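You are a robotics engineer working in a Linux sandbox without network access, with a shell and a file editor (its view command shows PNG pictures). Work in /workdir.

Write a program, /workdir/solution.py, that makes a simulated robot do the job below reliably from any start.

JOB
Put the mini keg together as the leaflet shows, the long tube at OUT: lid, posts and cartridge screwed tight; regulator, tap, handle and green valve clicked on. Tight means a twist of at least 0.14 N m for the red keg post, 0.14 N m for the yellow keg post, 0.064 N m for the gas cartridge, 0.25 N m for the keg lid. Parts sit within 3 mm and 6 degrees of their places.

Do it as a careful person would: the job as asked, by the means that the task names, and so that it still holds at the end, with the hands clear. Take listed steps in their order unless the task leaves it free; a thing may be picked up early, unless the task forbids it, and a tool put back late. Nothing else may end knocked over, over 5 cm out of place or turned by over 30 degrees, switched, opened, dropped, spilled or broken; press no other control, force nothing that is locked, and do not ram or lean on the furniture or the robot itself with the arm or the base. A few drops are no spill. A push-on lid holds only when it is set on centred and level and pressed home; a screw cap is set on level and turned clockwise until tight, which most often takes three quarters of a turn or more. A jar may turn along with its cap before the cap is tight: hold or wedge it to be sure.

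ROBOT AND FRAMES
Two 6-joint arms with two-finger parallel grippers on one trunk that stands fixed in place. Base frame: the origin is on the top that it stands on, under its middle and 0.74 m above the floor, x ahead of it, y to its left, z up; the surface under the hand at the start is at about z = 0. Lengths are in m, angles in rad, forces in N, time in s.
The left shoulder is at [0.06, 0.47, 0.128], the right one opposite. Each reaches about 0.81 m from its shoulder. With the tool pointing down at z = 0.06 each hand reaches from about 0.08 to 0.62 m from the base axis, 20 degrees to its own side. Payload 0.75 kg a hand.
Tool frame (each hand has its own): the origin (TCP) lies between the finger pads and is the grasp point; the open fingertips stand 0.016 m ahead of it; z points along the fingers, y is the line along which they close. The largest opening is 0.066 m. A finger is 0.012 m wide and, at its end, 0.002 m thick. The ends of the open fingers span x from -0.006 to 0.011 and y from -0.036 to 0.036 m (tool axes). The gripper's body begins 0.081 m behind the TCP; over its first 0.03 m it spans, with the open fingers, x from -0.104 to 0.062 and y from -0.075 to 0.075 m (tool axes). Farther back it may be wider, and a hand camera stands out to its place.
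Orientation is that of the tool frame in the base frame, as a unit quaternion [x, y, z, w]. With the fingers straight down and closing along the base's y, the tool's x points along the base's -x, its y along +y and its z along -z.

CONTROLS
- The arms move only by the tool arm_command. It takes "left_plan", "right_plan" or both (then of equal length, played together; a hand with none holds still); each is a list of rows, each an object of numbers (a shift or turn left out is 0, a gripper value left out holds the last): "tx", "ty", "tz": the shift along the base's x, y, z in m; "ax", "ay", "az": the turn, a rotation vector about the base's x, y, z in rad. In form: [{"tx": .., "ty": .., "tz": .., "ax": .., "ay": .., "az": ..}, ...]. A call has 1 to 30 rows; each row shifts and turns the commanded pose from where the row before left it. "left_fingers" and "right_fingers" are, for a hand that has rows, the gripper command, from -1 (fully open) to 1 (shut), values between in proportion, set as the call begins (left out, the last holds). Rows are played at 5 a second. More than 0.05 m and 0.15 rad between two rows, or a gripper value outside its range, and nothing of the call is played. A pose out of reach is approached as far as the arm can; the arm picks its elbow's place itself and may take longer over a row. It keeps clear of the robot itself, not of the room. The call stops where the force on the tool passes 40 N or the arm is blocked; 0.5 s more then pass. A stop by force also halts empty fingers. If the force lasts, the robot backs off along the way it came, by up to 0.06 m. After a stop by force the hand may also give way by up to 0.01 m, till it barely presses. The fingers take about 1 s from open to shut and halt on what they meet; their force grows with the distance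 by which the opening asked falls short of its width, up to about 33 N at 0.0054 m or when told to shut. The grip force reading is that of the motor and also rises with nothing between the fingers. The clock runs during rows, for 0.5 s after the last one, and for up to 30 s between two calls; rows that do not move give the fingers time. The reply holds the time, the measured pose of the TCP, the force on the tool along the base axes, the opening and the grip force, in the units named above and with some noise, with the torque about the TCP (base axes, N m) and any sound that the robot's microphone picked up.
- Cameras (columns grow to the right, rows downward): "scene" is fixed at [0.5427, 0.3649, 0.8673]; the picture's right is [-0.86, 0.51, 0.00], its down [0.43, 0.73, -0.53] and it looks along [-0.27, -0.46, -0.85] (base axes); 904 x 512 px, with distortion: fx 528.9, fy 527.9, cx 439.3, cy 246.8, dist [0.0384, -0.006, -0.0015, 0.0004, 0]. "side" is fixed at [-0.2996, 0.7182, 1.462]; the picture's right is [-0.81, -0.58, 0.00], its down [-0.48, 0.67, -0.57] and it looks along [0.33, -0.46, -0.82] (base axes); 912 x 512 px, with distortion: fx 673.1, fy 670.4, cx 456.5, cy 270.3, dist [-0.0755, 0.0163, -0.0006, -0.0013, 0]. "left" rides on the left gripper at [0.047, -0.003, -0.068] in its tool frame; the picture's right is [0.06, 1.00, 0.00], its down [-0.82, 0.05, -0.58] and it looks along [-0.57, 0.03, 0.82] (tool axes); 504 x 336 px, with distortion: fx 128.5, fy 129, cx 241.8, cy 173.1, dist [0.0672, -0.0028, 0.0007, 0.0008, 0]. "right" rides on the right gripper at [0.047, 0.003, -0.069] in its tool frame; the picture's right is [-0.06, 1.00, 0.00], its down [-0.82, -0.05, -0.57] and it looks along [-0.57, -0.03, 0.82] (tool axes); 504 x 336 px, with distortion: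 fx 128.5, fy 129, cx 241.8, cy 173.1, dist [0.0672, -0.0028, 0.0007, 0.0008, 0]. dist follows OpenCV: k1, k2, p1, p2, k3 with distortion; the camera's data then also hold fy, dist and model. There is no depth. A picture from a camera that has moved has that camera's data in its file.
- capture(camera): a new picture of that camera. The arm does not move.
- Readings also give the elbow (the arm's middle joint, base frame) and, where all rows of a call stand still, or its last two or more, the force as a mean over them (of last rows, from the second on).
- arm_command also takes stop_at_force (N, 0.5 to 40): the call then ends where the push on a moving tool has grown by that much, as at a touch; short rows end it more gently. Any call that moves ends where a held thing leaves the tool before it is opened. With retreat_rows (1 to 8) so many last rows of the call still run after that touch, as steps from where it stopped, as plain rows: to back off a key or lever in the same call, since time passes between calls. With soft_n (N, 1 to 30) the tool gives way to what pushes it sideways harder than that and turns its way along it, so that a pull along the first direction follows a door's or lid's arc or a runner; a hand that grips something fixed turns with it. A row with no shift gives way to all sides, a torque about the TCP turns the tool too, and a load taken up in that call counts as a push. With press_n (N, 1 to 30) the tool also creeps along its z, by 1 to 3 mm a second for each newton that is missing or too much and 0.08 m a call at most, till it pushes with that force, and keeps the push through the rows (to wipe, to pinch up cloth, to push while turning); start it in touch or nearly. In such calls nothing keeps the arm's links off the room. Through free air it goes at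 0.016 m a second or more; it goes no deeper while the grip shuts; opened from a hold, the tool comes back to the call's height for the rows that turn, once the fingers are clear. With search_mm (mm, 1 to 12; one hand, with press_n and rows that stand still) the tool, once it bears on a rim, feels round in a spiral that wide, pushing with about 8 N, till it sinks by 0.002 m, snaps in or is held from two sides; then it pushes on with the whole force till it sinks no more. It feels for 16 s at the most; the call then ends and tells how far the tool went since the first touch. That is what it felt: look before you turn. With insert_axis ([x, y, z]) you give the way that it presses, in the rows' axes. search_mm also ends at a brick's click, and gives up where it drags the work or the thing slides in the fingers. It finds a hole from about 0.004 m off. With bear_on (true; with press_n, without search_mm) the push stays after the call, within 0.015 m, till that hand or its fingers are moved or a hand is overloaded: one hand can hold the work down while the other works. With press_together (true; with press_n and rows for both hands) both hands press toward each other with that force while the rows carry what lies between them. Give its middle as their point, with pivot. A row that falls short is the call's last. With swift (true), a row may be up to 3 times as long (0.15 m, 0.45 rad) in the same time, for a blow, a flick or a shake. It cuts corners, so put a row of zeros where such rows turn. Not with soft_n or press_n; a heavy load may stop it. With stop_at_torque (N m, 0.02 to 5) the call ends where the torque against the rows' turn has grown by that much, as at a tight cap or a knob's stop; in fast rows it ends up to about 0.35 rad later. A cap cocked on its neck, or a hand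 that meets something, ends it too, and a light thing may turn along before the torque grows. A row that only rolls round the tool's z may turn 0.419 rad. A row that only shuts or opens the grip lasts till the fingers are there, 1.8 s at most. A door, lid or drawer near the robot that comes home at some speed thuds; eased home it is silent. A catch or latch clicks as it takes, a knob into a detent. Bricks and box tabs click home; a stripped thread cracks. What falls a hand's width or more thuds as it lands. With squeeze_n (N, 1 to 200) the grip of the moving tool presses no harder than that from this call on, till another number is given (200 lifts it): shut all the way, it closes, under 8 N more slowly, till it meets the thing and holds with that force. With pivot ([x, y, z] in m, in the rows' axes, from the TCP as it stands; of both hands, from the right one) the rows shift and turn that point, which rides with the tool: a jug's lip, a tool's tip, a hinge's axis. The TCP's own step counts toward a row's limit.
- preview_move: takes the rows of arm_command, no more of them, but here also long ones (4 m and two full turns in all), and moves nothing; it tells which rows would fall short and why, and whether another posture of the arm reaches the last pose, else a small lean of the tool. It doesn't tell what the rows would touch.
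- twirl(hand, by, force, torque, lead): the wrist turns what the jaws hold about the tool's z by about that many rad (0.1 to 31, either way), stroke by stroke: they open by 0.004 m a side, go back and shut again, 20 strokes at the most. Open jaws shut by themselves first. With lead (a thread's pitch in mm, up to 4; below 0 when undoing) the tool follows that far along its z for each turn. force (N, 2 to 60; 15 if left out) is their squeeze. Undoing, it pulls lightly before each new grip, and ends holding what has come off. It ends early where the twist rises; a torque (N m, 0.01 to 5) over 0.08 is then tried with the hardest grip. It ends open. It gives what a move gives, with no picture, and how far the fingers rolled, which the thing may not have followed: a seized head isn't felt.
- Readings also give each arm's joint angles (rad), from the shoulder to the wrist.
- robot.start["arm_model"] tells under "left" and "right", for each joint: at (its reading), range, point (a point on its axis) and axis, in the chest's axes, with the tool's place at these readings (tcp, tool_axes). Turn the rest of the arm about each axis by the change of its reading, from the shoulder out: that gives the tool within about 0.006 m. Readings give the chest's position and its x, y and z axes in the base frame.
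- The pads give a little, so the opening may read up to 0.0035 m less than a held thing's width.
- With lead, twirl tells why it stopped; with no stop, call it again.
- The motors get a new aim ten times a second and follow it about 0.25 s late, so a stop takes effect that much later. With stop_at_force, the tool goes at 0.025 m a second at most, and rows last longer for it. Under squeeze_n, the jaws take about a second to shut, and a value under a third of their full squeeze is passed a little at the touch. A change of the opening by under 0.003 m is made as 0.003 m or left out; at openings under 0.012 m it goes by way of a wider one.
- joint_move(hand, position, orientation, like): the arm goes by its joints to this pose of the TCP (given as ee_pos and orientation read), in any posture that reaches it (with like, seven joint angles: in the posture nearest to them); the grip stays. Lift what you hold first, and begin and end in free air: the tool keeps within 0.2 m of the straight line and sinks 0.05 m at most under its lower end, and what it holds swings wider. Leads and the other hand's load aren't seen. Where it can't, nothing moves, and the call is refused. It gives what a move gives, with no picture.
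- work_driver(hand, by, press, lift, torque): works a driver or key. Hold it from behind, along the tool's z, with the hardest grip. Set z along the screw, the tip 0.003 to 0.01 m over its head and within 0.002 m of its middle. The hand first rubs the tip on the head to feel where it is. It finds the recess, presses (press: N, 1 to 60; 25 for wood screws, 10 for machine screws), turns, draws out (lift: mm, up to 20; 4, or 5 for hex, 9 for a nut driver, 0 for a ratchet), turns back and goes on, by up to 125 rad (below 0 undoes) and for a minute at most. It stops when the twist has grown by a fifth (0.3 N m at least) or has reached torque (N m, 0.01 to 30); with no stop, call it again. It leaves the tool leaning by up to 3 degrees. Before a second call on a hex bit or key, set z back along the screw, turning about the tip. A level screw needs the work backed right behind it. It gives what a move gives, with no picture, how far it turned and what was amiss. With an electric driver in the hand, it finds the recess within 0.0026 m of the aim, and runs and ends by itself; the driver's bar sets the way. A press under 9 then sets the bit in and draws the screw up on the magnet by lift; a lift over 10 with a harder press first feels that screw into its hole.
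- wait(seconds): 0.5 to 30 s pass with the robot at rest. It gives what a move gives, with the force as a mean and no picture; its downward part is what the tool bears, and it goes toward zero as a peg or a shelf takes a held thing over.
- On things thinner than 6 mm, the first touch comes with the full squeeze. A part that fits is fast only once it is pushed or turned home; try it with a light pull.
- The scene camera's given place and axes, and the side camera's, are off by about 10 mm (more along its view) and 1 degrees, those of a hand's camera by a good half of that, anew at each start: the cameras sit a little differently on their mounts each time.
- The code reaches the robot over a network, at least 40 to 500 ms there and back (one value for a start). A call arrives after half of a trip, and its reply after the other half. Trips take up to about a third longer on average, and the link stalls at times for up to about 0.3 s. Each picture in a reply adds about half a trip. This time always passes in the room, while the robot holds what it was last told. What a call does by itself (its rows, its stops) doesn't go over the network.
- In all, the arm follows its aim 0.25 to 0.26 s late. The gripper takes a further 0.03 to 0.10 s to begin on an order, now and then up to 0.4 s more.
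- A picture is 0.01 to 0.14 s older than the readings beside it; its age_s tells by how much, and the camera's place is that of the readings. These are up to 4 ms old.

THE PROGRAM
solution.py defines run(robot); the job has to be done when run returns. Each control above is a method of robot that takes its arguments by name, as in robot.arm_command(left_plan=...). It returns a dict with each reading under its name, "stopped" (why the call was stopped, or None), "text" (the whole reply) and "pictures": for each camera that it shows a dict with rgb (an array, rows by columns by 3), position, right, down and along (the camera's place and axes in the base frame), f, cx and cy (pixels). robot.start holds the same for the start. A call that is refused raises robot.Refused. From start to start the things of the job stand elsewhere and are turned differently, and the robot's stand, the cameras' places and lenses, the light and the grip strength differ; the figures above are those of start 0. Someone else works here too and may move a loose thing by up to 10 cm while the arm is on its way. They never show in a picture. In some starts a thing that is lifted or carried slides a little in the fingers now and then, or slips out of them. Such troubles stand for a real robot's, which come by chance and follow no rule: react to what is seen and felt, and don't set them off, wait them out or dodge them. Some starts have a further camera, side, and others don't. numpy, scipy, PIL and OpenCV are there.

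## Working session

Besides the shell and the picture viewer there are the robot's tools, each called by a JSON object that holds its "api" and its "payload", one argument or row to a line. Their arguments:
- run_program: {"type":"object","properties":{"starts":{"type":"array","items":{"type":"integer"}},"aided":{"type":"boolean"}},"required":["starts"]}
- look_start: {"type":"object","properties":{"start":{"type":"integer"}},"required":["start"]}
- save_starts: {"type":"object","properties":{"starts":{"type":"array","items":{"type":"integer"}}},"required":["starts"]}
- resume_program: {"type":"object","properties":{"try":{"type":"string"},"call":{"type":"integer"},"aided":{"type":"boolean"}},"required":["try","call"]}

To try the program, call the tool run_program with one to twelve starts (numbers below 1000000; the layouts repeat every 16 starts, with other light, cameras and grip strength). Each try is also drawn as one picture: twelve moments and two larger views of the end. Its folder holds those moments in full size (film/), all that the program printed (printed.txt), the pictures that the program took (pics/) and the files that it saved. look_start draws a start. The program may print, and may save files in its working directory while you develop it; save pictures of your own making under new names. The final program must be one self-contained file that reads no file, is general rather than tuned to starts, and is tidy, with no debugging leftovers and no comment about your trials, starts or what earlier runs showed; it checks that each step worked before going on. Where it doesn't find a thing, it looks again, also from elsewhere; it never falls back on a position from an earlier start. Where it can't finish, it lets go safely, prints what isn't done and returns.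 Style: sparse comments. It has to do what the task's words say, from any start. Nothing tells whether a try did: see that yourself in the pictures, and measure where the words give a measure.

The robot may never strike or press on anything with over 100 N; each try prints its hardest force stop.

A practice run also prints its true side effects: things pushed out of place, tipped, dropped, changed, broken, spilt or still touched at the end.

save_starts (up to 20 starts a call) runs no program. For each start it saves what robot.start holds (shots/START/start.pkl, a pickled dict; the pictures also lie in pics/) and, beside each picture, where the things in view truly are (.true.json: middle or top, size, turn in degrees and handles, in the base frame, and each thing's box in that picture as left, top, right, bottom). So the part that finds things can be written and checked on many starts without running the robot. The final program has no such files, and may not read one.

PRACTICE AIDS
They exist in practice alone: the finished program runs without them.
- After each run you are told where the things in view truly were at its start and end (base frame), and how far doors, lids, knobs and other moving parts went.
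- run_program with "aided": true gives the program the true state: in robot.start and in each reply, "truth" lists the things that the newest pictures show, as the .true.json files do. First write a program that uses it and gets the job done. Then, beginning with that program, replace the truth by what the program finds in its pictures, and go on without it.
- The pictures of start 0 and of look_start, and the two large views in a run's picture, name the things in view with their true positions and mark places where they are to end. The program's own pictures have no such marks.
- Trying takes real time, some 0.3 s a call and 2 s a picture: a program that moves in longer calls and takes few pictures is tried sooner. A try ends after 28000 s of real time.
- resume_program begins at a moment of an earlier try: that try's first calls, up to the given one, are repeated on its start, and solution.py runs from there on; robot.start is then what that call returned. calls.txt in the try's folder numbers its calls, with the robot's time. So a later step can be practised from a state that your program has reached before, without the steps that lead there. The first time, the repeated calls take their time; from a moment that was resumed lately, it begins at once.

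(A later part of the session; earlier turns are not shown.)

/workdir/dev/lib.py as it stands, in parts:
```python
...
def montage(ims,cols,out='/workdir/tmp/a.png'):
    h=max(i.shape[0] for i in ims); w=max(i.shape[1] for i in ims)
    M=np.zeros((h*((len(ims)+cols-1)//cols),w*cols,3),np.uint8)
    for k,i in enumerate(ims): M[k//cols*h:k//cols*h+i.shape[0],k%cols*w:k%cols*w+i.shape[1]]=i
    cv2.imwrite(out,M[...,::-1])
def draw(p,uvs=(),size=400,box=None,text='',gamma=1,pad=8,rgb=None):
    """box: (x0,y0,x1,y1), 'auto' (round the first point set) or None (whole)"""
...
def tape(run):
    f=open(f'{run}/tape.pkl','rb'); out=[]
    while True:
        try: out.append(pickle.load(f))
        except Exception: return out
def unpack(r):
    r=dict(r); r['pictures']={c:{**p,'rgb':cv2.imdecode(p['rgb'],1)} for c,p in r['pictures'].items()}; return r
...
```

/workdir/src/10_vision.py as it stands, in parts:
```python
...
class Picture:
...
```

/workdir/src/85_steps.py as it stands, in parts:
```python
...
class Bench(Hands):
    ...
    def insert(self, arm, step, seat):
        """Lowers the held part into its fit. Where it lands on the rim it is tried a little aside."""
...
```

```bash
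cd /workdir; cat dev/lib.py dev/log.sh dev/sheet.py dev/calls.py
```

```text
"""loads the concatenated sources as this module's namespace, plus drawing helpers"""
import os
os.environ.setdefault('OPENBLAS_NUM_THREADS','1')
import glob, pickle, json, time, sys
for _f in sorted(glob.glob('/workdir/src/*.py')): exec(compile(open(_f).read(),_f,'exec'))
np.set_printoptions(precision=4, suppress=True, linewidth=170)
def montage(ims,cols,out='/workdir/tmp/a.png'):
    h=max(i.shape[0] for i in ims); w=max(i.shape[1] for i in ims)
    M=np.zeros((h*((len(ims)+cols-1)//cols),w*cols,3),np.uint8)
    for k,i in enumerate(ims): M[k//cols*h:k//cols*h+i.shape[0],k%cols*w:k%cols*w+i.shape[1]]=i
    cv2.imwrite(out,M[...,::-1])
def draw(p,uvs=(),size=400,box=None,text='',gamma=1,pad=8,rgb=None):
    """box: (x0,y0,x1,y1), 'auto' (round the first point set) or None (whole)"""
    rgb=p.rgb if rgb is None else rgb
    if isinstance(box,str):
        if len(uvs[0]): lo,hi=uvs[0].min(0),uvs[0].max(0); r=(hi-lo).max()/2+pad; c=(lo+hi)/2; box=np.r_[c-r,c+r]
        else: box=None
    if box is None: box=(0,0,rgb.shape[1],rgb.shape[0])
    s=size/(box[2]-box[0]); A=np.array([[s,0,-box[0]*s],[0,s,-box[1]*s]],float)
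    im=cv2.warpAffine(rgb,A,(size,int((box[3]-box[1])*s+.5)),flags=cv2.INTER_CUBIC)
    if gamma!=1: im=(255*(im/255.)**gamma).astype(np.uint8)
    for uv,col in zip(uvs,[(0,255,0),(255,0,255),(0,255,255),(0,0,255),(255,255,0)]*9):
        for u in np.reshape(uv,(-1,2)): cv2.circle(im,tuple(np.round(np.clip((u-box[:2])*s,-999,9999)*16).astype(int)),13,col,-1,cv2.LINE_AA,4)
    if text: cv2.putText(im,text,(3,13),0,.45,(0,0,0),3); cv2.putText(im,text,(3,13),0,.45,(255,255,255),1)
    return im
def oldpic(f):
    d=pickle.load(open(f[:-4]+'.pkl','rb')); d['rgb']=cv2.imread(f)[...,::-1].copy(); p=Picture(d); p.state=d['state']; p.truth=d['truth']; return p
class Tape:
    """records every reply for replay"""
    def __init__(s,robot):
        s.robot=robot; s.start=robot.start; s.Refused=robot.Refused; s.n=0; s.f=open('tape.pkl','wb'); pickle.dump(('start',{},robot.start),s.f); s.t0=time.time()
    def __getattr__(s,name):
        if name.startswith('__'): raise AttributeError(name)
        def call(**k):
            s.n+=1
            try: r=getattr(s.robot,name)(**k)
            except s.Refused as e:
                print('REFUSED',name,e); pickle.dump((name,k,{'refused':str(e)}),s.f); raise
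            lean=dict(r); lean['pictures']={c:{**p,'rgb':cv2.imencode('.png',p['rgb'])[1]} for c,p in (r.get('pictures') or {}).items()}
            pickle.dump((name,k,lean),s.f); s.f.flush(); s.last=r
            if r.get('truth'): s.truth=r['truth']
            if r.get('stopped'): print('  [stop]',s.n,name,r['stopped'])
            return r
        return call
def tape(run):
    f=open(f'{run}/tape.pkl','rb'); out=[]
    while True:
        try: out.append(pickle.load(f))
        except Exception: return out
def unpack(r):
    r=dict(r); r['pictures']={c:{**p,'rgb':cv2.imdecode(p['rgb'],1)} for c,p in r['pictures'].items()}; return r
class Replay:
    class Refused(Exception): pass
    def __init__(s,run,n=0): s.T=tape(run); s.start=s.T[0][2]; s.n=n
    def __getattr__(s,name):
        if name.startswith('__'): raise AttributeError(name)
        def call(**k):
            s.n+=1; n,_,r=s.T[s.n]
            assert n==name,(s.n,n,name)
            if 'refused' in r: raise s.Refused(r['refused'])
            if r.get('truth'): s.truth=r['truth']
            return unpack(r)
        return call
class _P(pickle.Pickler):
    def persistent_id(s,o):
        if isinstance(o,(Tape,Replay)): return 'robot'
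        if isinstance(o,Kind):
            for k,v in globals().items():
                if v is o: return k
    def reducer_override(s,o):
        if isinstance(o,Picture):
            d={k:v for k,v in o.__dict__.items() if k not in('cache','rgb','free')}
            return _pic,(cv2.imencode('.png',o.rgb)[1],cv2.imencode('.png',o.free)[1]),d
        return NotImplemented
def _pic(rgb,free):
    p=Picture.__new__(Picture); p.rgb=cv2.imdecode(rgb,1); p.free=cv2.imdecode(free,0); return p
def dump(o,name): _P(open(name,'wb')).dump(o)
def undump(name,robot=None):
    class U(pickle.Unpickler):
        def persistent_load(s,k): return robot if k=='robot' else globals()[k]
    return U(open(name,'rb')).load()
def truths(start):
    out={}
    for f in glob.glob(f'/workdir/shots/{start%16}/pics/*.true.json'):
        for t in json.load(open(f))['things']: out[t['name'],tuple(t['centre'])]=t
    return list(out.values())
def start_no(): return int(os.getcwd().split('start')[-1].split('_')[0])

NAMES={'lid gasket':GASKET,'keg lid':LID,'relief valve':VALVE,'short dip tube':SHORT_TUBE,'long dip tube':LONG_TUBE,'poppet valve':POPPET,'red keg post':RED_POST,'yellow keg post':YELLOW_POST,'gas regulator':REGULATOR,'tap coupler':TAP,'tap handle':HANDLE,'gas cartridge':CARTRIDGE,'tube block':TUBE_BLOCK,'cartridge block':CARTRIDGE_BLOCK,'valve block':VALVE_BLOCK}

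# ---- debugging hooks
SHOWN=[0]; ROBOT=[None]
def note(*words):
    out=[]
    for x in words:
        if isinstance(x,np.ndarray) and x.ndim: out.append('['+' '.join(f'{v:.1f}' for v in x.ravel())+']')
        elif isinstance(x,(float,np.floating,np.ndarray)): out.append(f'{float(x):.2f}')
        else: out.append(str(x))
    open('log.txt','a').write(f'{getattr(ROBOT[0],"n",0):4} '+' '.join(out)+'\n')
def shown(name,picture,*fits):
    os.makedirs('my',exist_ok=True); SHOWN[0]+=1
    uvs=[picture.project(edge_points(picture,k.bodies,T,spacing=4)[0]) for k,T in fits]
    k,T=fits[0]; u=picture.project(carry(T,k.skin if hasattr(k,'skin') else KEG.bodies[0].corners())); lo,hi=u.min(0),u.max(0); r=max((hi-lo).max()/2+14,32); c=(lo+hi)/2; box=np.r_[c-r,c+r]
    n=getattr(ROBOT[0],"n",0)
    im=np.hstack([draw(picture,(),300,box,f'{n} {name}'),draw(picture,uvs,300,box)])
    cv2.imwrite(f'my/{n:04}_{name}.png',im[...,::-1])
def truth_of(kind,near=None):
    tr=[t for t in getattr(ROBOT[0],'truth',[]) if NAMES.get(t['name']) is kind or (kind is KEG and t['name']=='mini keg')]
    if near is not None: tr.sort(key=lambda t:norm(near-t['centre']))
    return tr[0] if tr else None
def say_truth(kind,near=None):
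    t=truth_of(kind,near); k=truth_of(KEG)
    if t and k:
        rel=turn(Z,-k['yaw']*DEG)@(np.array(t['centre'])-[*k['centre'][:2],0])
        note('TRUTH',kind.name,rel*1e3,'yaw',t['yaw'],'tilt',t['tilt'],'keg',np.array(k['centre'])*1e3,k['yaw'],k['tilt'],{a:b for a,b in t.items() if a not in('name','centre','size','yaw','tilt','box','foot_top_z')} or '')
    else: note('TRUTH none',kind.name,t)
Solid.bore=-1.
def guarded(f):
    def run(robot):
        robot=ROBOT[0]=Tape(robot)
        try: f(robot)
        except Exception as e:
            import traceback; note(traceback.format_exc()[-900:]); print('EXC',repr(e)[:150])
    return run
def resumed(robot,path):
    S=undump(path,robot); w=S['w']; w.reading=robot.start; w.robot=robot; robot.n=S['n']; return S
def said(w): return [l for l in w.reading['text'].split('\n') if not l.startswith(('left','right','clock','chest'))]
def true_pose(p):
    t=truth_of(p.kind,p.middle); return frame(p=np.r_[np.array(t['centre'])[:2]-p.middle[:2],0])@p.pose
def best_plan(w,keg,p,seat,lift=0,rise=0.02,arms=None):
    low=carry(p.pose,p.kind.skin)[:,2].min(); p.pose=shift(z=-low+(.004 if any(len(t.kind.holes) and t.distance(p.pose[:3,3]+UP*.005)<0 for t in w.things) else 0))@p.pose
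    yc=np.where(HEADINGS==0,0,0 if p.kind.round else 3.)
    plan=min([Plan(a,pick_costs(a,p),place_costs(a,p.kind,keg.pose@seat@shift(z=lift),rise,[p]),p.kind,yc) for a in arms or w.arms],key=lambda p:p.cost)
    note('====',p.kind.name,plan.arm.side,'cost',plan.cost,'lean',plan.lean/DEG,'depth',plan.depth*1e3,'at',plan.point*1e3,'yaw',plan.yaw/DEG,'low',low*1e3)
    assert np.isfinite(plan.cost); return plan
def fetch(B,p,plan,seat,height):
    arm=plan.arm; park(B.world.other(arm))
    for k in range(4):
        try:
            B.pick(p,plan); return B.hover(plan,seat,height)
        except Stopped as e:
            assert 'left the tool' in str(e)
            note('LOST'); arm.load=None; arm.set_fingers(plan.opening); arm.look(); say_truth(p.kind,p.middle); p.pose=true_pose(p)
def rel(B,arm,seat):
    D=inverse(B.keg.pose@seat)@arm.pose@arm.grip; return np.r_[D[:3,3]*1e3,rotvec(bend(UP,D[:3,2]))[:2]/DEG]
def get_plan(B,p,seat,lift=0,rise=0.02):
    w=B.world; keg=B.keg; yc=np.where(HEADINGS==0,0,0 if p.kind.round else 3.)
    places={a:place_costs(a,p.kind,keg.pose@seat@shift(z=lift),rise,[p]) for a in w.arms}
    for k in range(2):
        picks={a:pick_costs(a,p) for a in w.arms}
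        plan=cheapest(best_transfer(a,p.kind,picks[a],places[a],yc) for a in w.arms)
        note('====',p.kind.name,plan.arm.side,'cost',plan.cost,'lean',plan.lean/DEG,'depth',plan.depth*1e3,'at',plan.point*1e3,'yaw',plan.yaw/DEG)
        if plan.cost<7 or k: break
        cost,first,M=way_round(w,p,picks,places,yc); note('relay',cost,first.cost,first.arm.side,first.lean/DEG,M[:3,3]*1e3)
        if cost+2>plan.cost: break
        arm=first.arm; park(w.other(arm)); B.pick(p,first)
        goal=M@inverse(arm.grip); arm.travel(arm.solve(shift(z=.025)@goal),1); arm.slide(goal,step=.005,rest=2)
        p.pose=arm.pose@arm.grip; arm.set_fingers(first.opening); arm.load=None; arm.slide(arm.pose@shift(z=-BACK_OFF),rest=2)
    assert np.isfinite(plan.cost); return plan
Kind.holes=np.zeros((0,3)); Kind.holds=()
def upgrade(B):
    B.__class__=Bench
    for a in B.world.arms: a.plan=None
    return B
def off(arm,home): 
    D=inverse(home@arm.grip)@arm.pose@arm.grip; return np.r_[home[:3,:3]@arm.grip[:3,:3]@D[:3,3]*1e3,rotvec(bend(UP,D[:3,2]))[:2]/DEG]
#!/bin/bash
cat /workdir/runs/$1*/log.txt | sed 's/keg \[[^]]*\] -[0-9.]* 0 *$//; s/\.0\b//g; s/\.00\b//g' | cut -c1-${2:-600}
import sys; sys.path.insert(0,'/workdir/dev')
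from lib import *
# usage: sheet.py rundir [from [to [pattern]]]
run=glob.glob('/workdir/runs/'+sys.argv[1]+'*')[0]; a=int(sys.argv[2]) if len(sys.argv)>2 else 0; b=int(sys.argv[3]) if len(sys.argv)>3 else 99999
fs=[f for f in sorted(glob.glob(run+'/my/*'+(sys.argv[4] if len(sys.argv)>4 else '')+'*.png')) if a<=int(os.path.basename(f)[:4])<=b][:15]
if fs: montage([cv2.imread(f)[...,::-1] for f in fs],3 if len(fs)>4 else 2); print(len(fs))
import sys; sys.path.insert(0,'/workdir/dev')
from lib import *
# usage: calls.py rundir first last   (numbers as in log.txt; base = n at resume)
run=glob.glob('/workdir/runs/'+sys.argv[1]+'*')[0]; T=tape(run); base=int(sys.argv[4]) if len(sys.argv)>4 else 0
for i in range(int(sys.argv[2])-base,min(int(sys.argv[3])-base+1,len(T))):
    n,k,r=T[i]
    if n=='capture': continue
    side='left' if 'left_plan' in k or k.get('hand')=='left' else 'right'
    kk={a:(len(b) if a.endswith('plan') else np.round(b,3).tolist() if not isinstance(b,str) else b) for a,b in k.items()}
    tot=np.sum([[x[c] for c in('tx','ty','tz','ax','ay','az')] for x in k[side+'_plan']],0)*1e3 if side+'_plan' in k else np.zeros(0)
    g=lambda x:np.array(r.get(f'{side}_{x}',0))
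    print(i+base,n[:5],kk,tot.round(1),'t',r.get('clock'),'p',(g('ee_pos')*1e3).round(1),'F',g('wrist_force'),'M',g('torque'),'o',(g('opening')*1e3).round(1),g('grasp_force'),[l for l in r.get('text','').split('\n') if not l.startswith(('left_','right_','clock','chest'))])
```

View /workdir/start0/pics/000_scene.png

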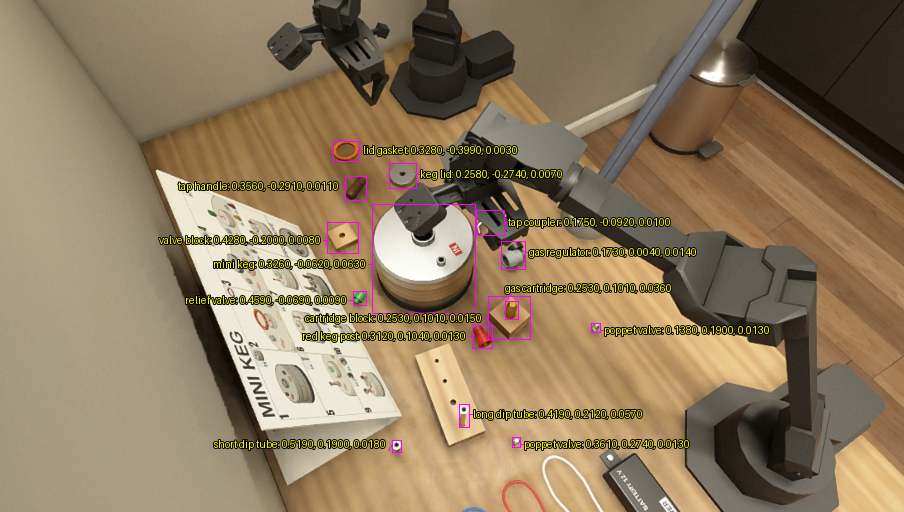

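```bash
cd /workdir; ls runs | tail -30; ls runs/036*/ ; bash dev/log.sh 036 260 | tail -70
```

```text
014_start24
015_start24
016_start24
017_start24
018_start16
019_start16
020_start16
021_start16
022_start16
023_start16
024_start16
025_start16
026_start16
027_start32
027_start33
027_start34
027_start36
027_start38
027_start39
027_start43
027_start45
028_start16
029_start16
030_start16
031_start16
032_start16
033_start16
034_start16
035_start16
036_start16
calls.txt
film
film.png
log.txt
my
pics
printed.txt
solution.py
state14.pkl
tape.pkl
1198 press 15 [0.8 0 9.9]
1199 press 20 [2.9 0.4 16.1]
1200 press 25 [-0.7 0 20.9]
1201 press 29 [1.3 0.4 24.5]
1202 press 33 [0.3 -1.6 29.3]
1205 load 0.26 [-0.1 -0.1 0 0.8 0.2 -6.9] slid 0.34 [-1.9 0.1 1.4 -2.6 64.1 -7.7] 15.90
1205 keg 0.25 [-1.3 1.4 -0.1 2.8 -8.8 42.9]
1211 try 0 0.90 settled [-0.1 -0.7 -2.3] at [-0.4 -1.6 -1.6] mouth 9 [-5.1 -2.7 0.2]
1212 press 10 [3.7 0.5 12.3]
1213 press 15 [2.1 0.5 16.5]
1214 press 20 [0.4 1.2 21.1]
1215 press 25 [2 1.3 26]
1216 press 29 [-1.6 0.7 29.3]
1217 press 33 [-3.5 -2 30.6]
1220 load 0.17 [0 0.1 0.6 -0 -3.8 -0.2] slid 0.43 [-0.5 -0.3 -6.3 -0.2 13.9 -12.7] 16
1220 keg 0.28 [2 -1.2 0.9 0.3 -4.4 26.5]
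1226 try 0 -0.90 settled [0.7 -0 0] at [0 -1.2 -1.8] mouth 9 [-5.4 -2.9 -0.6]
1227 press 10 [4.7 3.3 13.2]
1228 press 15 [3 2.5 18.2]
1229 press 20 [1.4 1.6 19.9]
1230 press 25 [3.7 2.7 26.9]
1231 press 29 [-3.6 0.5 29.3]
1232 press 33 [-2.5 1.2 33.1]
1235 load 0.42 [-0.3 0 0 0.3 -3.9 -3.4] slid 0.43 [-0.8 0.2 4.6 0.7 -2.9 -6.2] 16
1235 keg 0.32 [2.3 0.4 1.1 -0.2 6.4 25.1]
1241 try 2 0 settled [-0.5 0.4 -1.5] at [-0.5 -1 -0.2] mouth 9 [-5 -3.4 0]
1242 press 10 [-4.4 -1.8 9.6]
1243 press 15 [-0.9 -0.7 13.9]
1244 press 20 [-2.6 -1.9 19.9]
1245 press 25 [-6.2 -2.7 24.8]
1246 press 29 [-2.8 -1 29.3]
1247 press 33 [-2.4 -1.3 34.1]
1250 load 0.45 [-0.3 0 -0.1 1 -3.8 -8.7] slid 0.27 [-1.3 0.2 6.2 1.3 -38 -5.6] 15.90
1250 keg 0.35 [3.2 0.6 1.6 -0.3 6.3 15.5]
1256 try -2 0 settled [0.2 -0.5 -0.7] at [-0.2 -1 -1.5] mouth 9 [-5.9 -3.6 1]
1257 press 10 [-2.9 -1.5 9.5]
1258 press 15 [-1.7 -0.5 16.1]
1259 press 20 [-5.4 -1.4 21.9]
1260 press 25 [-0.9 -0.1 26.7]
1261 press 29 [1 1.4 30.9]
1262 press 33 [-1.4 0.4 35]
1265 load 0.40 [-0.2 -0.1 -0.6 -0.3 -1.7 -10.9] slid 0.40 [-0.1 -0 -1.6 0.9 -3.8 -7.7] 15.90
1265 keg 0.38 [0.7 0.8 1.4 2 1.4 -3.5]
1271 try 3 0 settled [-0.3 0.4 -0.4] at [-1.4 -0.4 0.7] mouth 9 [-0.5 -0.7 3.3]
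1272 press 10 [3.3 1.1 14.2]
1273 press 15 [4.5 3.2 19.4]
1274 press 20 [3.4 2.2 25.2]
1275 press 25 [2.5 1.4 30.3]
1276 press 29 [4.3 3.4 34]
1277 press 33 [2.7 2.1 38.4]
1280 load 0.42 [-0.3 0.1 0.6 0.4 -2.1 -9.9] slid 0.44 [-1 0.2 6.9 1.5 -2.6 -12.3] 15.90
1280 keg 0.38 [0.6 -0.8 1.8 0.1 2.1 1.9]
1286 try -3 0 settled [0.1 -0.8 -1.1] at [0.1 -1.2 -1.6] mouth 9 [-0.5 0.3 1.7]
1287 press 10 [-2.1 -1 8.8]
1288 press 15 [-7.5 -1.9 16.4]
1289 press 20 [-3.9 -0.8 20.9]
1290 press 25 [-3.2 -0.5 27.2]
1291 press 29 [-3 -1.1 30]
1292 press 33 [0 0.6 33.6]
1294 Traceback (most recent call last):
  File "/workdir/dev/lib.py", line 121, in run
    try: f(robot)
         ~^^^^^^^
  File "solution.py", line 12, in run
    B.pick(p,plan); B.hover(arm,step,seat); B.insert(arm,step,seat); B.let_go(arm); p.seat=seat; p.pose=keg.pose@seat; B.seated.append(p)
                                            ~~~~~~~~^^^^^^^^^^^^^^^
  File "/workdir/src/85_steps.py", line 83, in insert
    raise Trouble(f'the {step.kind.name} does not go in')
lib.Trouble: the handle does not go in
```

```bash
cd /workdir; grep -H "TRUTH gasket" runs/*/log.txt | cut -c1-170; cat runs/029*/solution.py; bash dev/log.sh 029 330 | head -60
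```

```text
runs/012_start24/log.txt: 101 TRUTH gasket [122.0 -187.0 36.0] yaw 106.00 tilt 0 keg [298.0 -60.0 63.0] -90.00 0 
runs/014_start24/log.txt:  99 TRUTH gasket [122.0 -188.0 36.0] yaw 105.00 tilt 0 keg [298.0 -60.0 63.0] -90.00 0 
runs/014_start24/log.txt: 109 TRUTH gasket [-1.0 1.0 131.0] yaw 135.00 tilt 6 keg [298.0 -60.0 63.0] -90.00 0 
runs/014_start24/log.txt: 111 TRUTH gasket [0.0 1.0 128.0] yaw 135.00 tilt 6 keg [298.0 -60.0 63.0] -90.00 0 
runs/014_start24/log.txt: 114 TRUTH gasket [0.0 0.0 115.0] yaw 135.00 tilt 0 keg [298.0 -60.0 63.0] -90.00 0 
runs/015_start24/log.txt: 101 TRUTH gasket [122.0 -187.0 36.0] yaw 105.00 tilt 0 keg [298.0 -60.0 63.0] -90.00 0 
runs/015_start24/log.txt: 112 TRUTH gasket [-1.0 1.0 128.0] yaw 134.00 tilt 5 keg [298.0 -60.0 63.0] -90.00 0 
runs/015_start24/log.txt: 115 TRUTH gasket [-1.0 0.0 122.0] yaw 135.00 tilt 16 keg [298.0 -60.0 63.0] -90.00 0 
runs/018_start16/log.txt:  94 TRUTH gasket [337.0 2.0 3.0] yaw 13.00 tilt 0 keg [326.0 -62.0 63.0] -90.00 0 
runs/018_start16/log.txt:  97 TRUTH gasket [337.0 2.0 3.0] yaw 13.00 tilt 0 keg [326.0 -62.0 63.0] -90.00 0 
runs/018_start16/log.txt: 100 TRUTH gasket [337.0 2.0 3.0] yaw 13.00 tilt 0 keg [326.0 -62.0 63.0] -90.00 0 
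runs/018_start16/log.txt: 103 TRUTH gasket [337.0 2.0 3.0] yaw 13.00 tilt 0 keg [326.0 -62.0 63.0] -90.00 0 
runs/020_start16/log.txt: 112 TRUTH gasket [-2.0 1.0 129.0] yaw -46.00 tilt 4 keg [326.0 -62.0 63.0] -90.00 0 
runs/020_start16/log.txt: 115 TRUTH gasket [0.0 0.0 122.0] yaw -46.00 tilt 15 keg [326.0 -62.0 63.0] -90.00 0 
import sys; sys.path.insert(0,'/workdir/dev')
from lib import *
@guarded
def run(robot):
    S=resumed(robot,glob.glob('/workdir/runs/026*/state1.pkl')[0]); w=S['w']; keg=S['keg']; B=S['B']
    def save(n,**k): dump(dict(w=w,keg=keg,B=B,n=robot.n,**k),f'state{n}.pkl'); note('SAVED',n)
    def attempt(kind,x,z,mouth,downs,forces,lift=0.002,rise=0.02):
        p=B.loose(kind)[0]; p=B.look_near(kind,p.middle,p); seat=shift(x*MM,0,z*MM)
        plan=get_plan(B,p,seat,lift,rise); arm=plan.arm; seat=seat@spin(plan.yaw)
        goal=fetch(B,p,plan,seat,(mouth+2.5)*MM); arm.look(); say_truth(kind,keg.middle); note('rel',rel(B,arm,seat))
        for d in downs:
            arm.slide(shift(z=-d*MM)@goal,step=.003,rest=2); snd=said(w); arm.look(); note('down',d,rel(B,arm,seat),arm.read('wrist_force'),snd); say_truth(kind,carry(keg.pose,seat[:3,3]))
        B.aim(plan,seat,0); note('rel',rel(B,arm,seat))
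        q=arm.q
        for f in forces:
            arm.press(q,arm.grip[:3,3],[f]*3); snd=said(w); arm.look(); note('press',f,rel(B,arm,seat),arm.read('wrist_force'),snd); say_truth(kind,carry(keg.pose,seat[:3,3]))
        if forces: arm.follow([arm.q]); B.aim(plan,seat,0); note('rel',rel(B,arm,seat))
        B.let_go(plan,seat); arm.look(); say_truth(kind,carry(keg.pose,seat[:3,3]))
    attempt(VALVE,0,126,6,(2,4,6,8,10),(5,10,15,20,25)); save(2)
    attempt(SHORT_TUBE,-58,90,34,(2,4,6,9,14),(),.024,.016); save(3)
    attempt(LONG_TUBE,58,20,104,(2,4,6,9,14,40,82),(),.024,.09); save(4)
 244 look green valve [452.9 -73.9 9.7] 0.62 [454.9 -73.1 10.3] -0.03
 244 ==== green valve right cost inf lean -172.50 depth 13.50 at [0 -0 16] yaw 0
 244 relay 9.32 7.19 right 112.50 [429.4 -377 9.3]
 246 pick fit 0.54 [-0.2 0.6 0.8 8.9 -18.7 -69.7]
 248 pick fit 0.55 [0.5 -0.9 0.9 9.9 -22.8 -28]
 254 shut [-0.7 1.6 0.1 2 4.3 -1.1] 21 22 33.30
 256 held 0.63 21 [-0.2 0.3 0.6 3.6 0.1 8.3]
 261 ==== green valve right cost 2.16 lean 52.50 depth 13.50 at [0 0 16] yaw 240
 263 pick fit 0.61 [1.9 2.1 -0 7.3 30.3 33.8]
 265 pick fit 0.67 [-0.1 -0 -0.3 7.9 33.5 7.2]
 271 shut [1.8 -0.1 1.1 0.6 -11.4 -3.2] 16.20 17.40 33.20
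 273 held 0.67 16.20 [0.1 0 -0.2 -7.7 8.6 5.6]
 276 load 0.65 [-0.4 -0 0.4 2 -32.5 -1.3] [1 0.7 0.4 27.1 35.3 35.5]
 276 keg 0.42 [-0.6 0.3 0.1 1.6 -7.8 -4.1] [0.1 0.1 0.1 2 2.2 3.5]
 278 load 0.67 [-0.2 0 0.1 0.2 -10.4 -0.1] [1 0.7 0.5 26.3 33.8 35.3]
 278 keg 0.39 [-1 -0.1 0 -1.1 -5.3 -5] [0.1 0.1 0.1 1.9 2.3 3.5]
 283 hover [-0.7 0.1 -0.7 -1.6 5.1 -0.9]
 284 TRUTH green valve [0 0 143] yaw -46 tilt 2 
 284 rel [-0 -0 9.2 -0.3 0.5]
 286 down 2 [-0.1 0 8.8 -0.3 0.5] [-1.5 -2.3 3.2] []
 286 TRUTH green valve [0 0 143] yaw -46 tilt 2 
 288 down 4 [0.1 -0.1 7.8 -0.1 0.5] [0.3 -2.1 6.2] []
 288 TRUTH green valve [0 0 142] yaw -46 tilt 2 
 290 down 6 [0.1 -0.1 7.5 -0.1 0.4] [0 -2.7 9.3] []
 290 TRUTH green valve [0 0 142] yaw -46 tilt 2 
 292 down 8 [-0.2 -0.1 6.3 -0.4 0] [-0.5 -2.8 10.6] []
 292 TRUTH green valve [0 0 140] yaw -46 tilt 3 
 294 down 10 [-0.2 -0.1 6.3 -0.4 0] [0.5 -1.9 13.3] []
 294 TRUTH green valve [0 0 140] yaw -46 tilt 3 
 295 load 0.41 [0.1 -0 -0.2 -0.2 -0.4 0.1] [1 0.7 0.5 35.5 44.7 35.7]
 295 keg 0.38 [-0.1 -0.2 0.1 2.6 -2.6 -8.8] [0.2 0.1 0.1 2 2.6 3.8]
 295 rel [-0.3 0.1 6.3 -0.4 0]
 297 press 5 [-0.3 0.1 6.2 -0.4 -0] [-3.3 -3.7 7.4] []
 297 TRUTH green valve [0 0 140] yaw -46 tilt 3 
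 299 press 10 [-0.3 0.1 5.9 -0.3 -0] [0.1 -0.3 14.1] []
 299 TRUTH green valve [0 0 140] yaw -46 tilt 3 
 301 press 15 [-0 0 2.4 0.1 0.1] [-0.2 -0.2 17.7] ['heard: snap']
 301 TRUTH green valve [0 0 137] yaw -46 tilt 2 
 303 press 20 [-0 0 2.3 0.1 0.1] [-2.1 -1 22.2] []
 303 TRUTH green valve [0 0 137] yaw -46 tilt 2 
 305 press 25 [0.5 0.2 1.6 0.3 0] [-1.3 -1.3 26.5] []
 305 TRUTH green valve [0 0 136] yaw -46 tilt 0 
 307 load 0.74 [-0.2 -0.1 -0.4 2.2 11.9 -1.5] [1 0.7 0.5 37 44.9 35.8]
 307 keg 0.40 [-0.6 -0.2 0.2 1.4 -2.8 4.4] [0.1 0.1 0.1 2 2.6 3.9]
 307 rel [-0 -0 2.3 0.1 0.8]
 310 TRUTH green valve [0 0 136] yaw -46 tilt 0 
 310 SAVED 2
 317 look short tube [520.1 185.3 20.4] 0.48 [519.4 186.1 18.4] 1
 317 ==== short tube left cost 0.04 lean 7.50 depth 8 at [0 -0 35] yaw 75
 319 pick fit 0.37 [-0.2 -0 -0.2 0 -0.2 0.1]
 321 pick fit 0.33 [0.3 -0.5 -0.4 -0.1 -0.4 0.1]
 324 shut [0.5 0.4 0.6 -0.2 0.2 1.8] 9.10 14 33.60
 326 held 0.46 9.10 [-1.4 0.3 -0.1 -23.8 -104.5 0.7]
 328 load 0.41 [0.5 -0.2 0.4 12.1 -11.7 -0.1] [0.4 0.9 1.2 24.5 16.1 30]
 328 keg 0.59 [0.8 0.6 1.4 6.2 -4.9 -0.8] [0.3 0.1 0.4 3.1 5.1 6]
 330 load 0.42 [0.2 -0.2 0 9.5 -4.9 -0.1] [0.4 0.8 1.2 24 16 30]
 330 keg 0.59 [-0.9 -0.9 1 5.4 -5.8 7.1] [0.4 0.1 0.4 3.1 5 6.8]
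 335 hover [0.1 0.3 3.7 -6.2 -7.7 -3.5]
 336 TRUTH short tube [-58 0 145] yaw -128 tilt 7 
 336 rel [-0.5 -1.2 33.8 0.6 0.3]
```

```bash
cd /workdir; grep -n "" runs/020*/log.txt | sed -n 1,30p | cut -c1-200; ls runs/020*/my | head -20; cat > tmp/g1.py <<'E'
import sys; sys.path.insert(0,'/workdir/dev')
from lib import *
T=tape(glob.glob('/workdir/runs/020*')[0]); print(len(T))
ims=[]
for i,(n,k,r) in enumerate(T):
    if n=='capture' and i<40:
        p=Picture(list(unpack(r)['pictures'].values())[0]); ims.append(draw(p,(),330,(150,60,350,260),str(i)))
montage(ims[:12],4)
E
python tmp/g1.py
```

```text
1:  91 ==== gasket right cost 2.10 lean 0.00 depth 13.50 at [-11.6 20.1 4.5] yaw 30.00 low -0.08
2:  93 pick fit 0.74 [-0.1 -0.4 0.3 -0.1 -0.3 -0.1]
3:  95 pick fit 0.64 [-0.1 -0.1 0.0 0.3 -1.1 0.4]
4:  95    settle [-0.1 -0.8 -0.9 0.3 1.0 4.6]
5:  96    settle [0.4 -0.7 -0.1 0.8 -0.6 0.4]
6:  97    settle [-0.1 -0.0 0.3 0.2 1.9 -0.1]
7:  98    settle [-0.1 -0.1 0.1 0.8 0.3 -0.2]
8:  99 shut [-0.1 -0.1 0.1 0.8 0.3 -0.2] 5.30 7.60 31.60
9: 101 held 0.54 5.40 [-0.2 -0.5 0.2 -2.4 -27.5 -0.6]
10: 103 load 0.57 [-0.2 -0.3 -0.0 -6.8 -24.2 -1.8] [0.6 0.4 0.8 17.1 26.8 27.2]
11: 103 keg 0.60 [0.4 0.3 -0.1 -5.5 0.8 6.4] [0.1 0.1 0.2 3.9 4.0 3.0]
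12: 105 load 0.58 [-0.1 -0.0 0.3 12.8 -24.9 1.0] [0.6 0.4 0.7 17.2 26.7 27.2]
13: 105 keg 0.61 [-0.4 0.7 -0.1 -0.2 -0.4 2.4] [0.1 0.1 0.2 3.5 3.3 2.7]
14: 105    settle [0.7 -0.4 -3.7 27.3 12.2 2.0]
15: 106    settle [-0.4 -0.2 -0.4 30.7 8.0 1.6]
16: 107    settle [-0.5 -0.3 -0.5 30.2 8.3 1.6]
17: 108    settle [0.0 0.3 0.4 28.2 -3.5 -7.7]
18: 109    settle [-0.1 0.3 0.3 28.3 -3.5 -7.6]
19: 110    settle [0.5 -0.4 0.2 23.5 -9.2 -9.4]
20: 110 hover [0.5 -0.4 0.2 23.5 -9.2 -9.4]
21: 111 down [-0.2 0.4 1.2 -1.9 0.1 2.9] [5.0 8.7 1.3]
22: 112 load 0.61 [-0.1 -0.1 0.1 26.3 -10.5 0.8] [0.6 0.4 0.7 17.4 26.7 27.3]
23: 112 keg 0.54 [0.1 -0.3 0.3 4.4 -4.7 0.9] [0.1 0.1 0.2 3.4 3.4 2.6]
24: 112 TRUTH gasket [-2.0 1.0 129.0] yaw -46.00 tilt 4 keg [326.0 -62.0 63.0] -90.00 0 
25: 115 TRUTH gasket [0.0 0.0 122.0] yaw -46.00 tilt 15 keg [326.0 -62.0 63.0] -90.00 0 
26: 115 ==== lid right cost 0.28 lean 0.00 depth 11.00 at [-0.0 0.0 9.0] yaw 135.00 low 0.23
27: 117 pick fit 0.65 [0.8 -0.2 -0.6 0.2 -0.5 -0.2]
28: 119 pick fit 0.61 [-0.0 -0.0 0.2 0.5 -0.9 0.0]
29: 119    settle [-0.2 -1.5 -0.8 -0.1 -1.0 -2.2]
30: 120    settle [0.6 -0.7 0.3 0.5 -1.6 -2.1]
0093_pick.png
0095_pick.png
0101_held.png
0103_aim.png
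0105_aim.png
0112_aim.png
0115_after.png
0117_pick.png
0119_pick.png
0126_held.png
0128_aim.png
0130_aim.png
0133_aim.png
0135_aim.png
0137_aim.png
48
```

View /workdir/tmp/a.png

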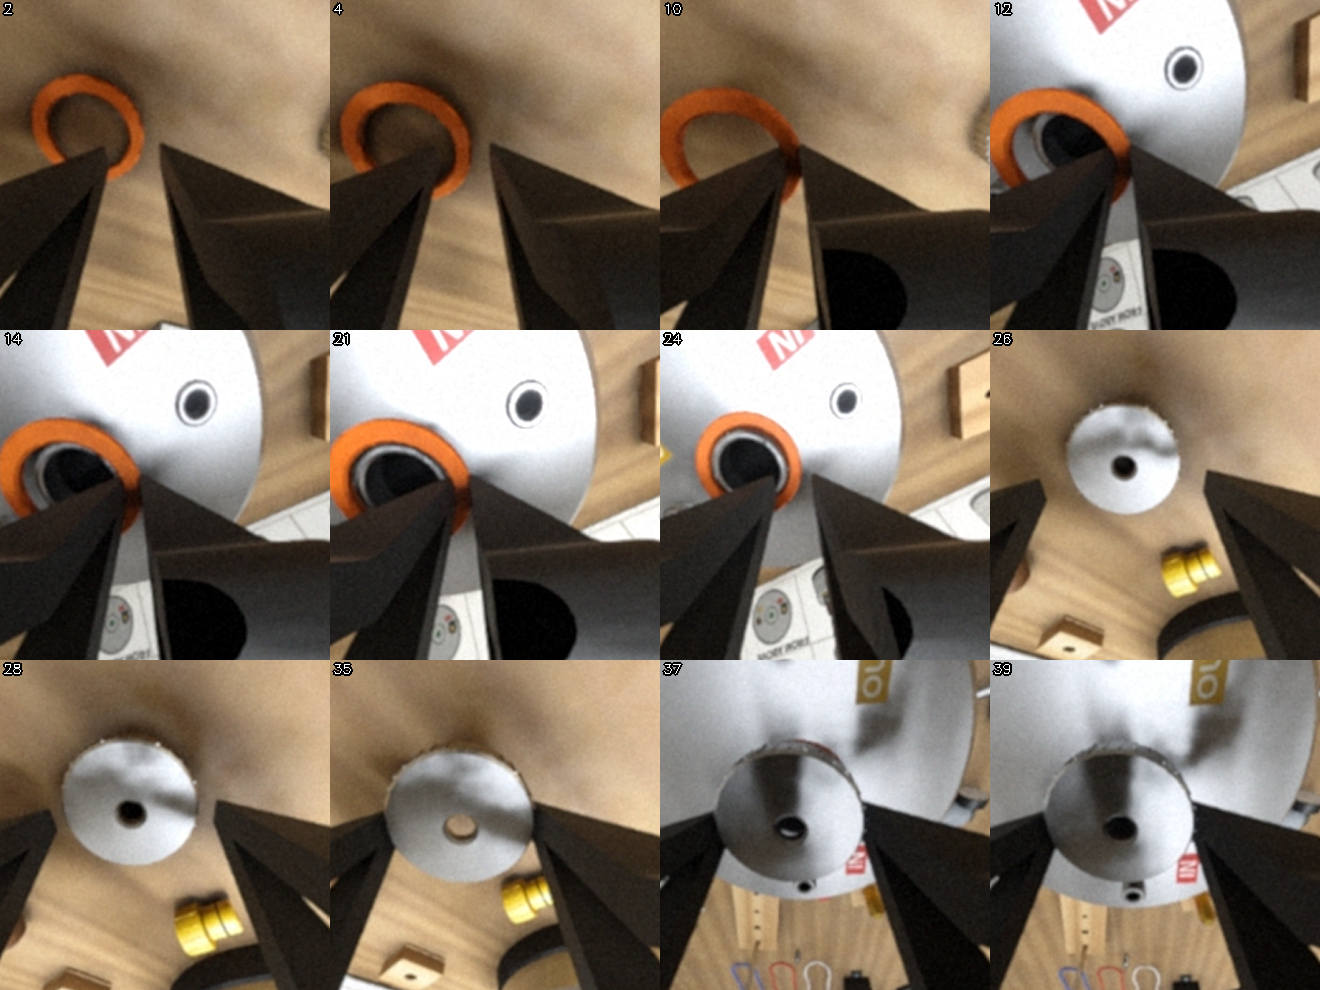

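```bash
cd /workdir; for r in 022 023 025 026; do echo == $r; bash dev/log.sh $r 400 | grep -v "load\|keg 0\|fit\|settle" | tail -22; done
```

```text
== 022
 134 start q6 -0.55 p [323.1 -63.3 141.3] F [-1.4 -0.2 8.4] Mz 0.04 lid 129 141 0 keg [326 -62] -90 None
 136 roll q6 0.43 p [325.6 -64.7 141] F [-2.4 -2.7 6.3] Mz 0.07 lid 129 84 0 keg [326 -62] -90 None
 138 roll q6 1.43 p [325.9 -67.4 140.2] F [1 0.9 11.3] Mz 0.09 lid 128 25 0 keg [326 -62] -90 None
 140 roll q6 2.44 p [323.2 -68.2 138.8] F [-2.4 -2.1 5.2] Mz 0.01 lid 128 -35 0 keg [326 -62] -90 None
 144 back q6 -2.58 p [319.9 -66.2 130.1] F [3 4.7 2.5] Mz -0.06 lid 128 -35 0 keg [326 -62] -90 None
 151 shut q6 -2.59 p [321.4 -67.3 143.6] F [3.5 4.3 0.2] Mz -0.03 lid 128 -34 0 keg [326 -62] -90 None
 153 roll q6 -1.58 p [321 -65.4 142.4] F [-1.3 -3 11.9] Mz 0.05 lid 128 -91 0 keg [326 -62] -90 None
 155 roll q6 -0.55 p [322.1 -64.1 141.3] F [-5.1 -8.6 10.6] Mz 0.07 lid 127 -149 0 keg [326 -62] -90 None
 157 roll q6 0.44 p [324.2 -64.1 140.5] F [-3.2 -5.8 10] Mz 0.10 lid 127 154 0 keg [326 -62] -90 None
 159 roll q6 1.40 p [325.2 -65.6 139.9] F [-3.8 -5.3 9.2] Mz 0.03 lid 127 97 0 keg [326 -62] -90 None
 161 roll q6 2.35 p [324.6 -67.4 138.6] F [0.7 0.4 12.3] Mz 0.09 lid 126 40 0 keg [326 -62] -90 None
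 165 back q6 -2.61 p [318.9 -68.3 134.6] F [-5.1 -4.3 0.1] Mz -0.05 lid 126 43 0 keg [326 -62] -90 None
 172 shut q6 -2.61 p [322 -68.5 142.7] F [3.4 4.7 0] Mz 0.01 lid 126 43 0 keg [326 -62] -90 None
 174 roll q6 -1.55 p [320.7 -66.8 141.4] F [-1.5 -5 8.4] Mz 0.01 lid 126 -16 0 keg [326 -62] -90 None
 176 roll q6 -0.43 p [320.8 -64.4 140.5] F [-6.6 -12.2 9.3] Mz 0.09 lid 126 -74 0 keg [326 -62] -90 None
 178 roll q6 0.53 p [323 -62.8 140.1] F [-3.2 -7.8 10.3] Mz 0.26 lid 125 -130 0 keg [327 -62] -90 None
 180 roll q6 1.44 p [325.9 -64.1 139.3] F [-1.6 -4.5 10.2] Mz 0.18 lid 125 173 0 keg [327 -62] -90 None
 182 roll q6 1.88 p [325.6 -64.5 138.3] F [3.7 6.5 4.9] Mz -0.06 lid 125 173 0 keg [327 -62] -90 stopped in row 10 (right hand): the torque grew by
 184 roll q6 1.96 p [325.5 -64.7 138] F [-4.7 -5.7 0.1] Mz -0.11 lid 125 168 0 keg [327 -62] -90 stopped in row 4 (right hand): the torque grew by 
 186 roll q6 2.01 p [325.1 -64.4 137.9] F [-4.3 -4 0.8] Mz -0.10 lid 125 165 0 keg [327 -62] -90 stopped in row 4 (right hand): the torque grew by 
 188 roll q6 2.36 p [324.2 -59.7 137.3] F [0.2 0.5 0.7] Mz -0.06 lid 125 145 0 keg [327 -62] -90 stopped in row 8 (right hand): the torque grew by 
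== 023
 198 10 q6 0.96 z 138.43 F [-7.3 -12.9 11.5] Mz 0.23 lid 125 -158 0 keg -90 gask -65 o 52.80 []
 200 11 q6 1.03 z 138.29 F [-7.3 -13.9 10.9] Mz 0.33 lid 125 -162 0 keg -90 gask -69 o 52.90 []
 202 12 q6 1.10 z 138.27 F [-7.6 -13.6 10.9] Mz 0.28 lid 125 -167 0 keg -90 gask -74 o 52.90 []
 204 13 q6 1.19 z 138.13 F [-7.6 -13.9 11.2] Mz 0.22 lid 125 -172 0 keg -90 gask -79 o 52.90 []
 206 14 q6 1.26 z 137.95 F [-7.4 -13.2 13.2] Mz 0.18 lid 125 -177 0 keg -90 gask -84 o 52.80 []
 208 15 q6 1.35 z 137.83 F [-7.8 -13.1 11.5] Mz 0.11 lid 125 178 0 keg -90 gask -90 o 52.70 []
 210 16 q6 1.41 z 137.69 F [-2.5 -4.6 17.6] Mz 0.27 lid 125 174 0 keg -90 gask -93 o 52.70 []
 212 17 q6 1.46 z 137.44 F [-7.9 -14.9 8.9] Mz 0.40 lid 125 170 0 keg -90 gask -95 o 53 []
 214 18 q6 1.54 z 137.20 F [-7.1 -12.9 11.7] Mz 0.37 lid 125 164 0 keg -90 gask -99 o 53.20 []
 216 19 q6 1.62 z 137.23 F [-6.9 -12.9 9] Mz 0.33 lid 125 157 0 keg -90 gask -100 o 53.50 []
 218 20 q6 1.70 z 137.31 F [-7.1 -9.5 10.9] Mz 0.23 lid 125 150 0 keg -90 gask -101 o 53.60 []
 220 21 q6 1.78 z 137.06 F [-3.6 -6.4 16.6] Mz 0.32 lid 125 146 0 keg -90 gask -101 o 53.40 []
 222 22 q6 1.83 z 137.13 F [-7.4 -9.4 6.1] Mz 0.49 lid 125 145 0 keg -90 gask -101 o 53.20 []
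 224 23 q6 1.90 z 137.03 F [-4.4 -4 14.8] Mz 0.59 lid 125 144 0 keg -90 gask -101 o 53.10 []
 226 24 q6 2.05 z 136.88 F [-9.1 -6.7 5.3] Mz -0.15 lid 125 144 0 keg -90 gask -101 o 50.90 []
 228 25 q6 2.12 z 136.57 F [-2.3 3 16.1] Mz -0.07 lid 125 144 0 keg -90 gask -101 o 49.70 []
 230 26 q6 2.16 z 136.22 F [-4 -0.5 5.8] Mz 0.21 lid 125 144 0 keg -90 gask -101 o 47.90 []
 232 27 q6 2.21 z 135.79 F [-0.2 3.6 14.4] Mz 0.47 lid 125 144 0 keg -90 gask -101 o 47.30 []
 234 28 q6 2.23 z 135.65 F [-0.7 2.1 11.8] Mz 0.88 lid 125 143 0 keg -90 gask -101 o 47.30 []
 236 29 q6 2.36 z 136.02 F [2.8 11.6 10.1] Mz 0.36 lid 125 142 0 keg -91 gask -101 o 42.60 []
 238 30 q6 2.42 z 136.34 F [-0.7 10.1 9.2] Mz 0.46 lid 125 142 0 keg -91 gask -101 o 40.60 []
 240 31 q6 2.47 z 136.65 F [4.2 12.9 12.2] Mz 0.71 lid 125 141 0 keg -91 gask -101 o 38.30 []
== 025
== 026
 262 TRUTH green valve [-2 1 144] yaw 44 tilt 91 
 264 down 4 [-1.5 0.2 4.4 -0.1 -0.8] [0.2 -0.5 1.9] []
 264 TRUTH green valve [-1 1 141] yaw 44 tilt 91 
 266 down 6 [-1.5 0.2 4.1 -0.1 -0.8] [-1.3 -3.7 3.4] []
 266 TRUTH green valve [-1 1 141] yaw 44 tilt 91 
 268 down 8 [-1.8 0.8 4.1 0.1 -0.6] [-1.4 -1.9 11.3] []
 268 TRUTH green valve [-2 1 141] yaw 44 tilt 91 
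 270 down 10 [-1.9 0.9 4.1 0.3 -0.5] [0.1 -1.2 12.4] []
 270 TRUTH green valve [-2 1 141] yaw 44 tilt 91 
 271 rel [-1.4 0.9 3.9 1.2 1.1]
 273 press 5 [-1.4 0.9 3.8 1.2 1.2] [2.1 4.4 12.3] []
 273 TRUTH green valve [-2 1 141] yaw 43 tilt 90 
 275 press 10 [-1.3 0.8 3.7 1.3 1.3] [2 3.8 16.5] []
 275 TRUTH green valve [-2 1 141] yaw 43 tilt 90 
 277 press 15 [-1 0.7 3.4 1.2 1.2] [1 0.8 16.9] []
 277 TRUTH green valve [-1 1 141] yaw 38 tilt 89 
 279 press 20 [-1.1 0.7 3.2 1.2 1.2] [2.6 2.2 27.9] []
 279 TRUTH green valve [-1 1 141] yaw 37 tilt 89 
 281 press 25 [-1.1 0.6 3.1 1.1 1.3] [1.8 3.3 30.7] []
 281 TRUTH green valve [-1 1 141] yaw 37 tilt 89 
 283 rel [-2.5 1.5 3 2.3 3.2]
 286 TRUTH green valve [1 -0 140] yaw -73 tilt 77 cat: '/workdir/runs/025*/log.txt': No such file or directory
```

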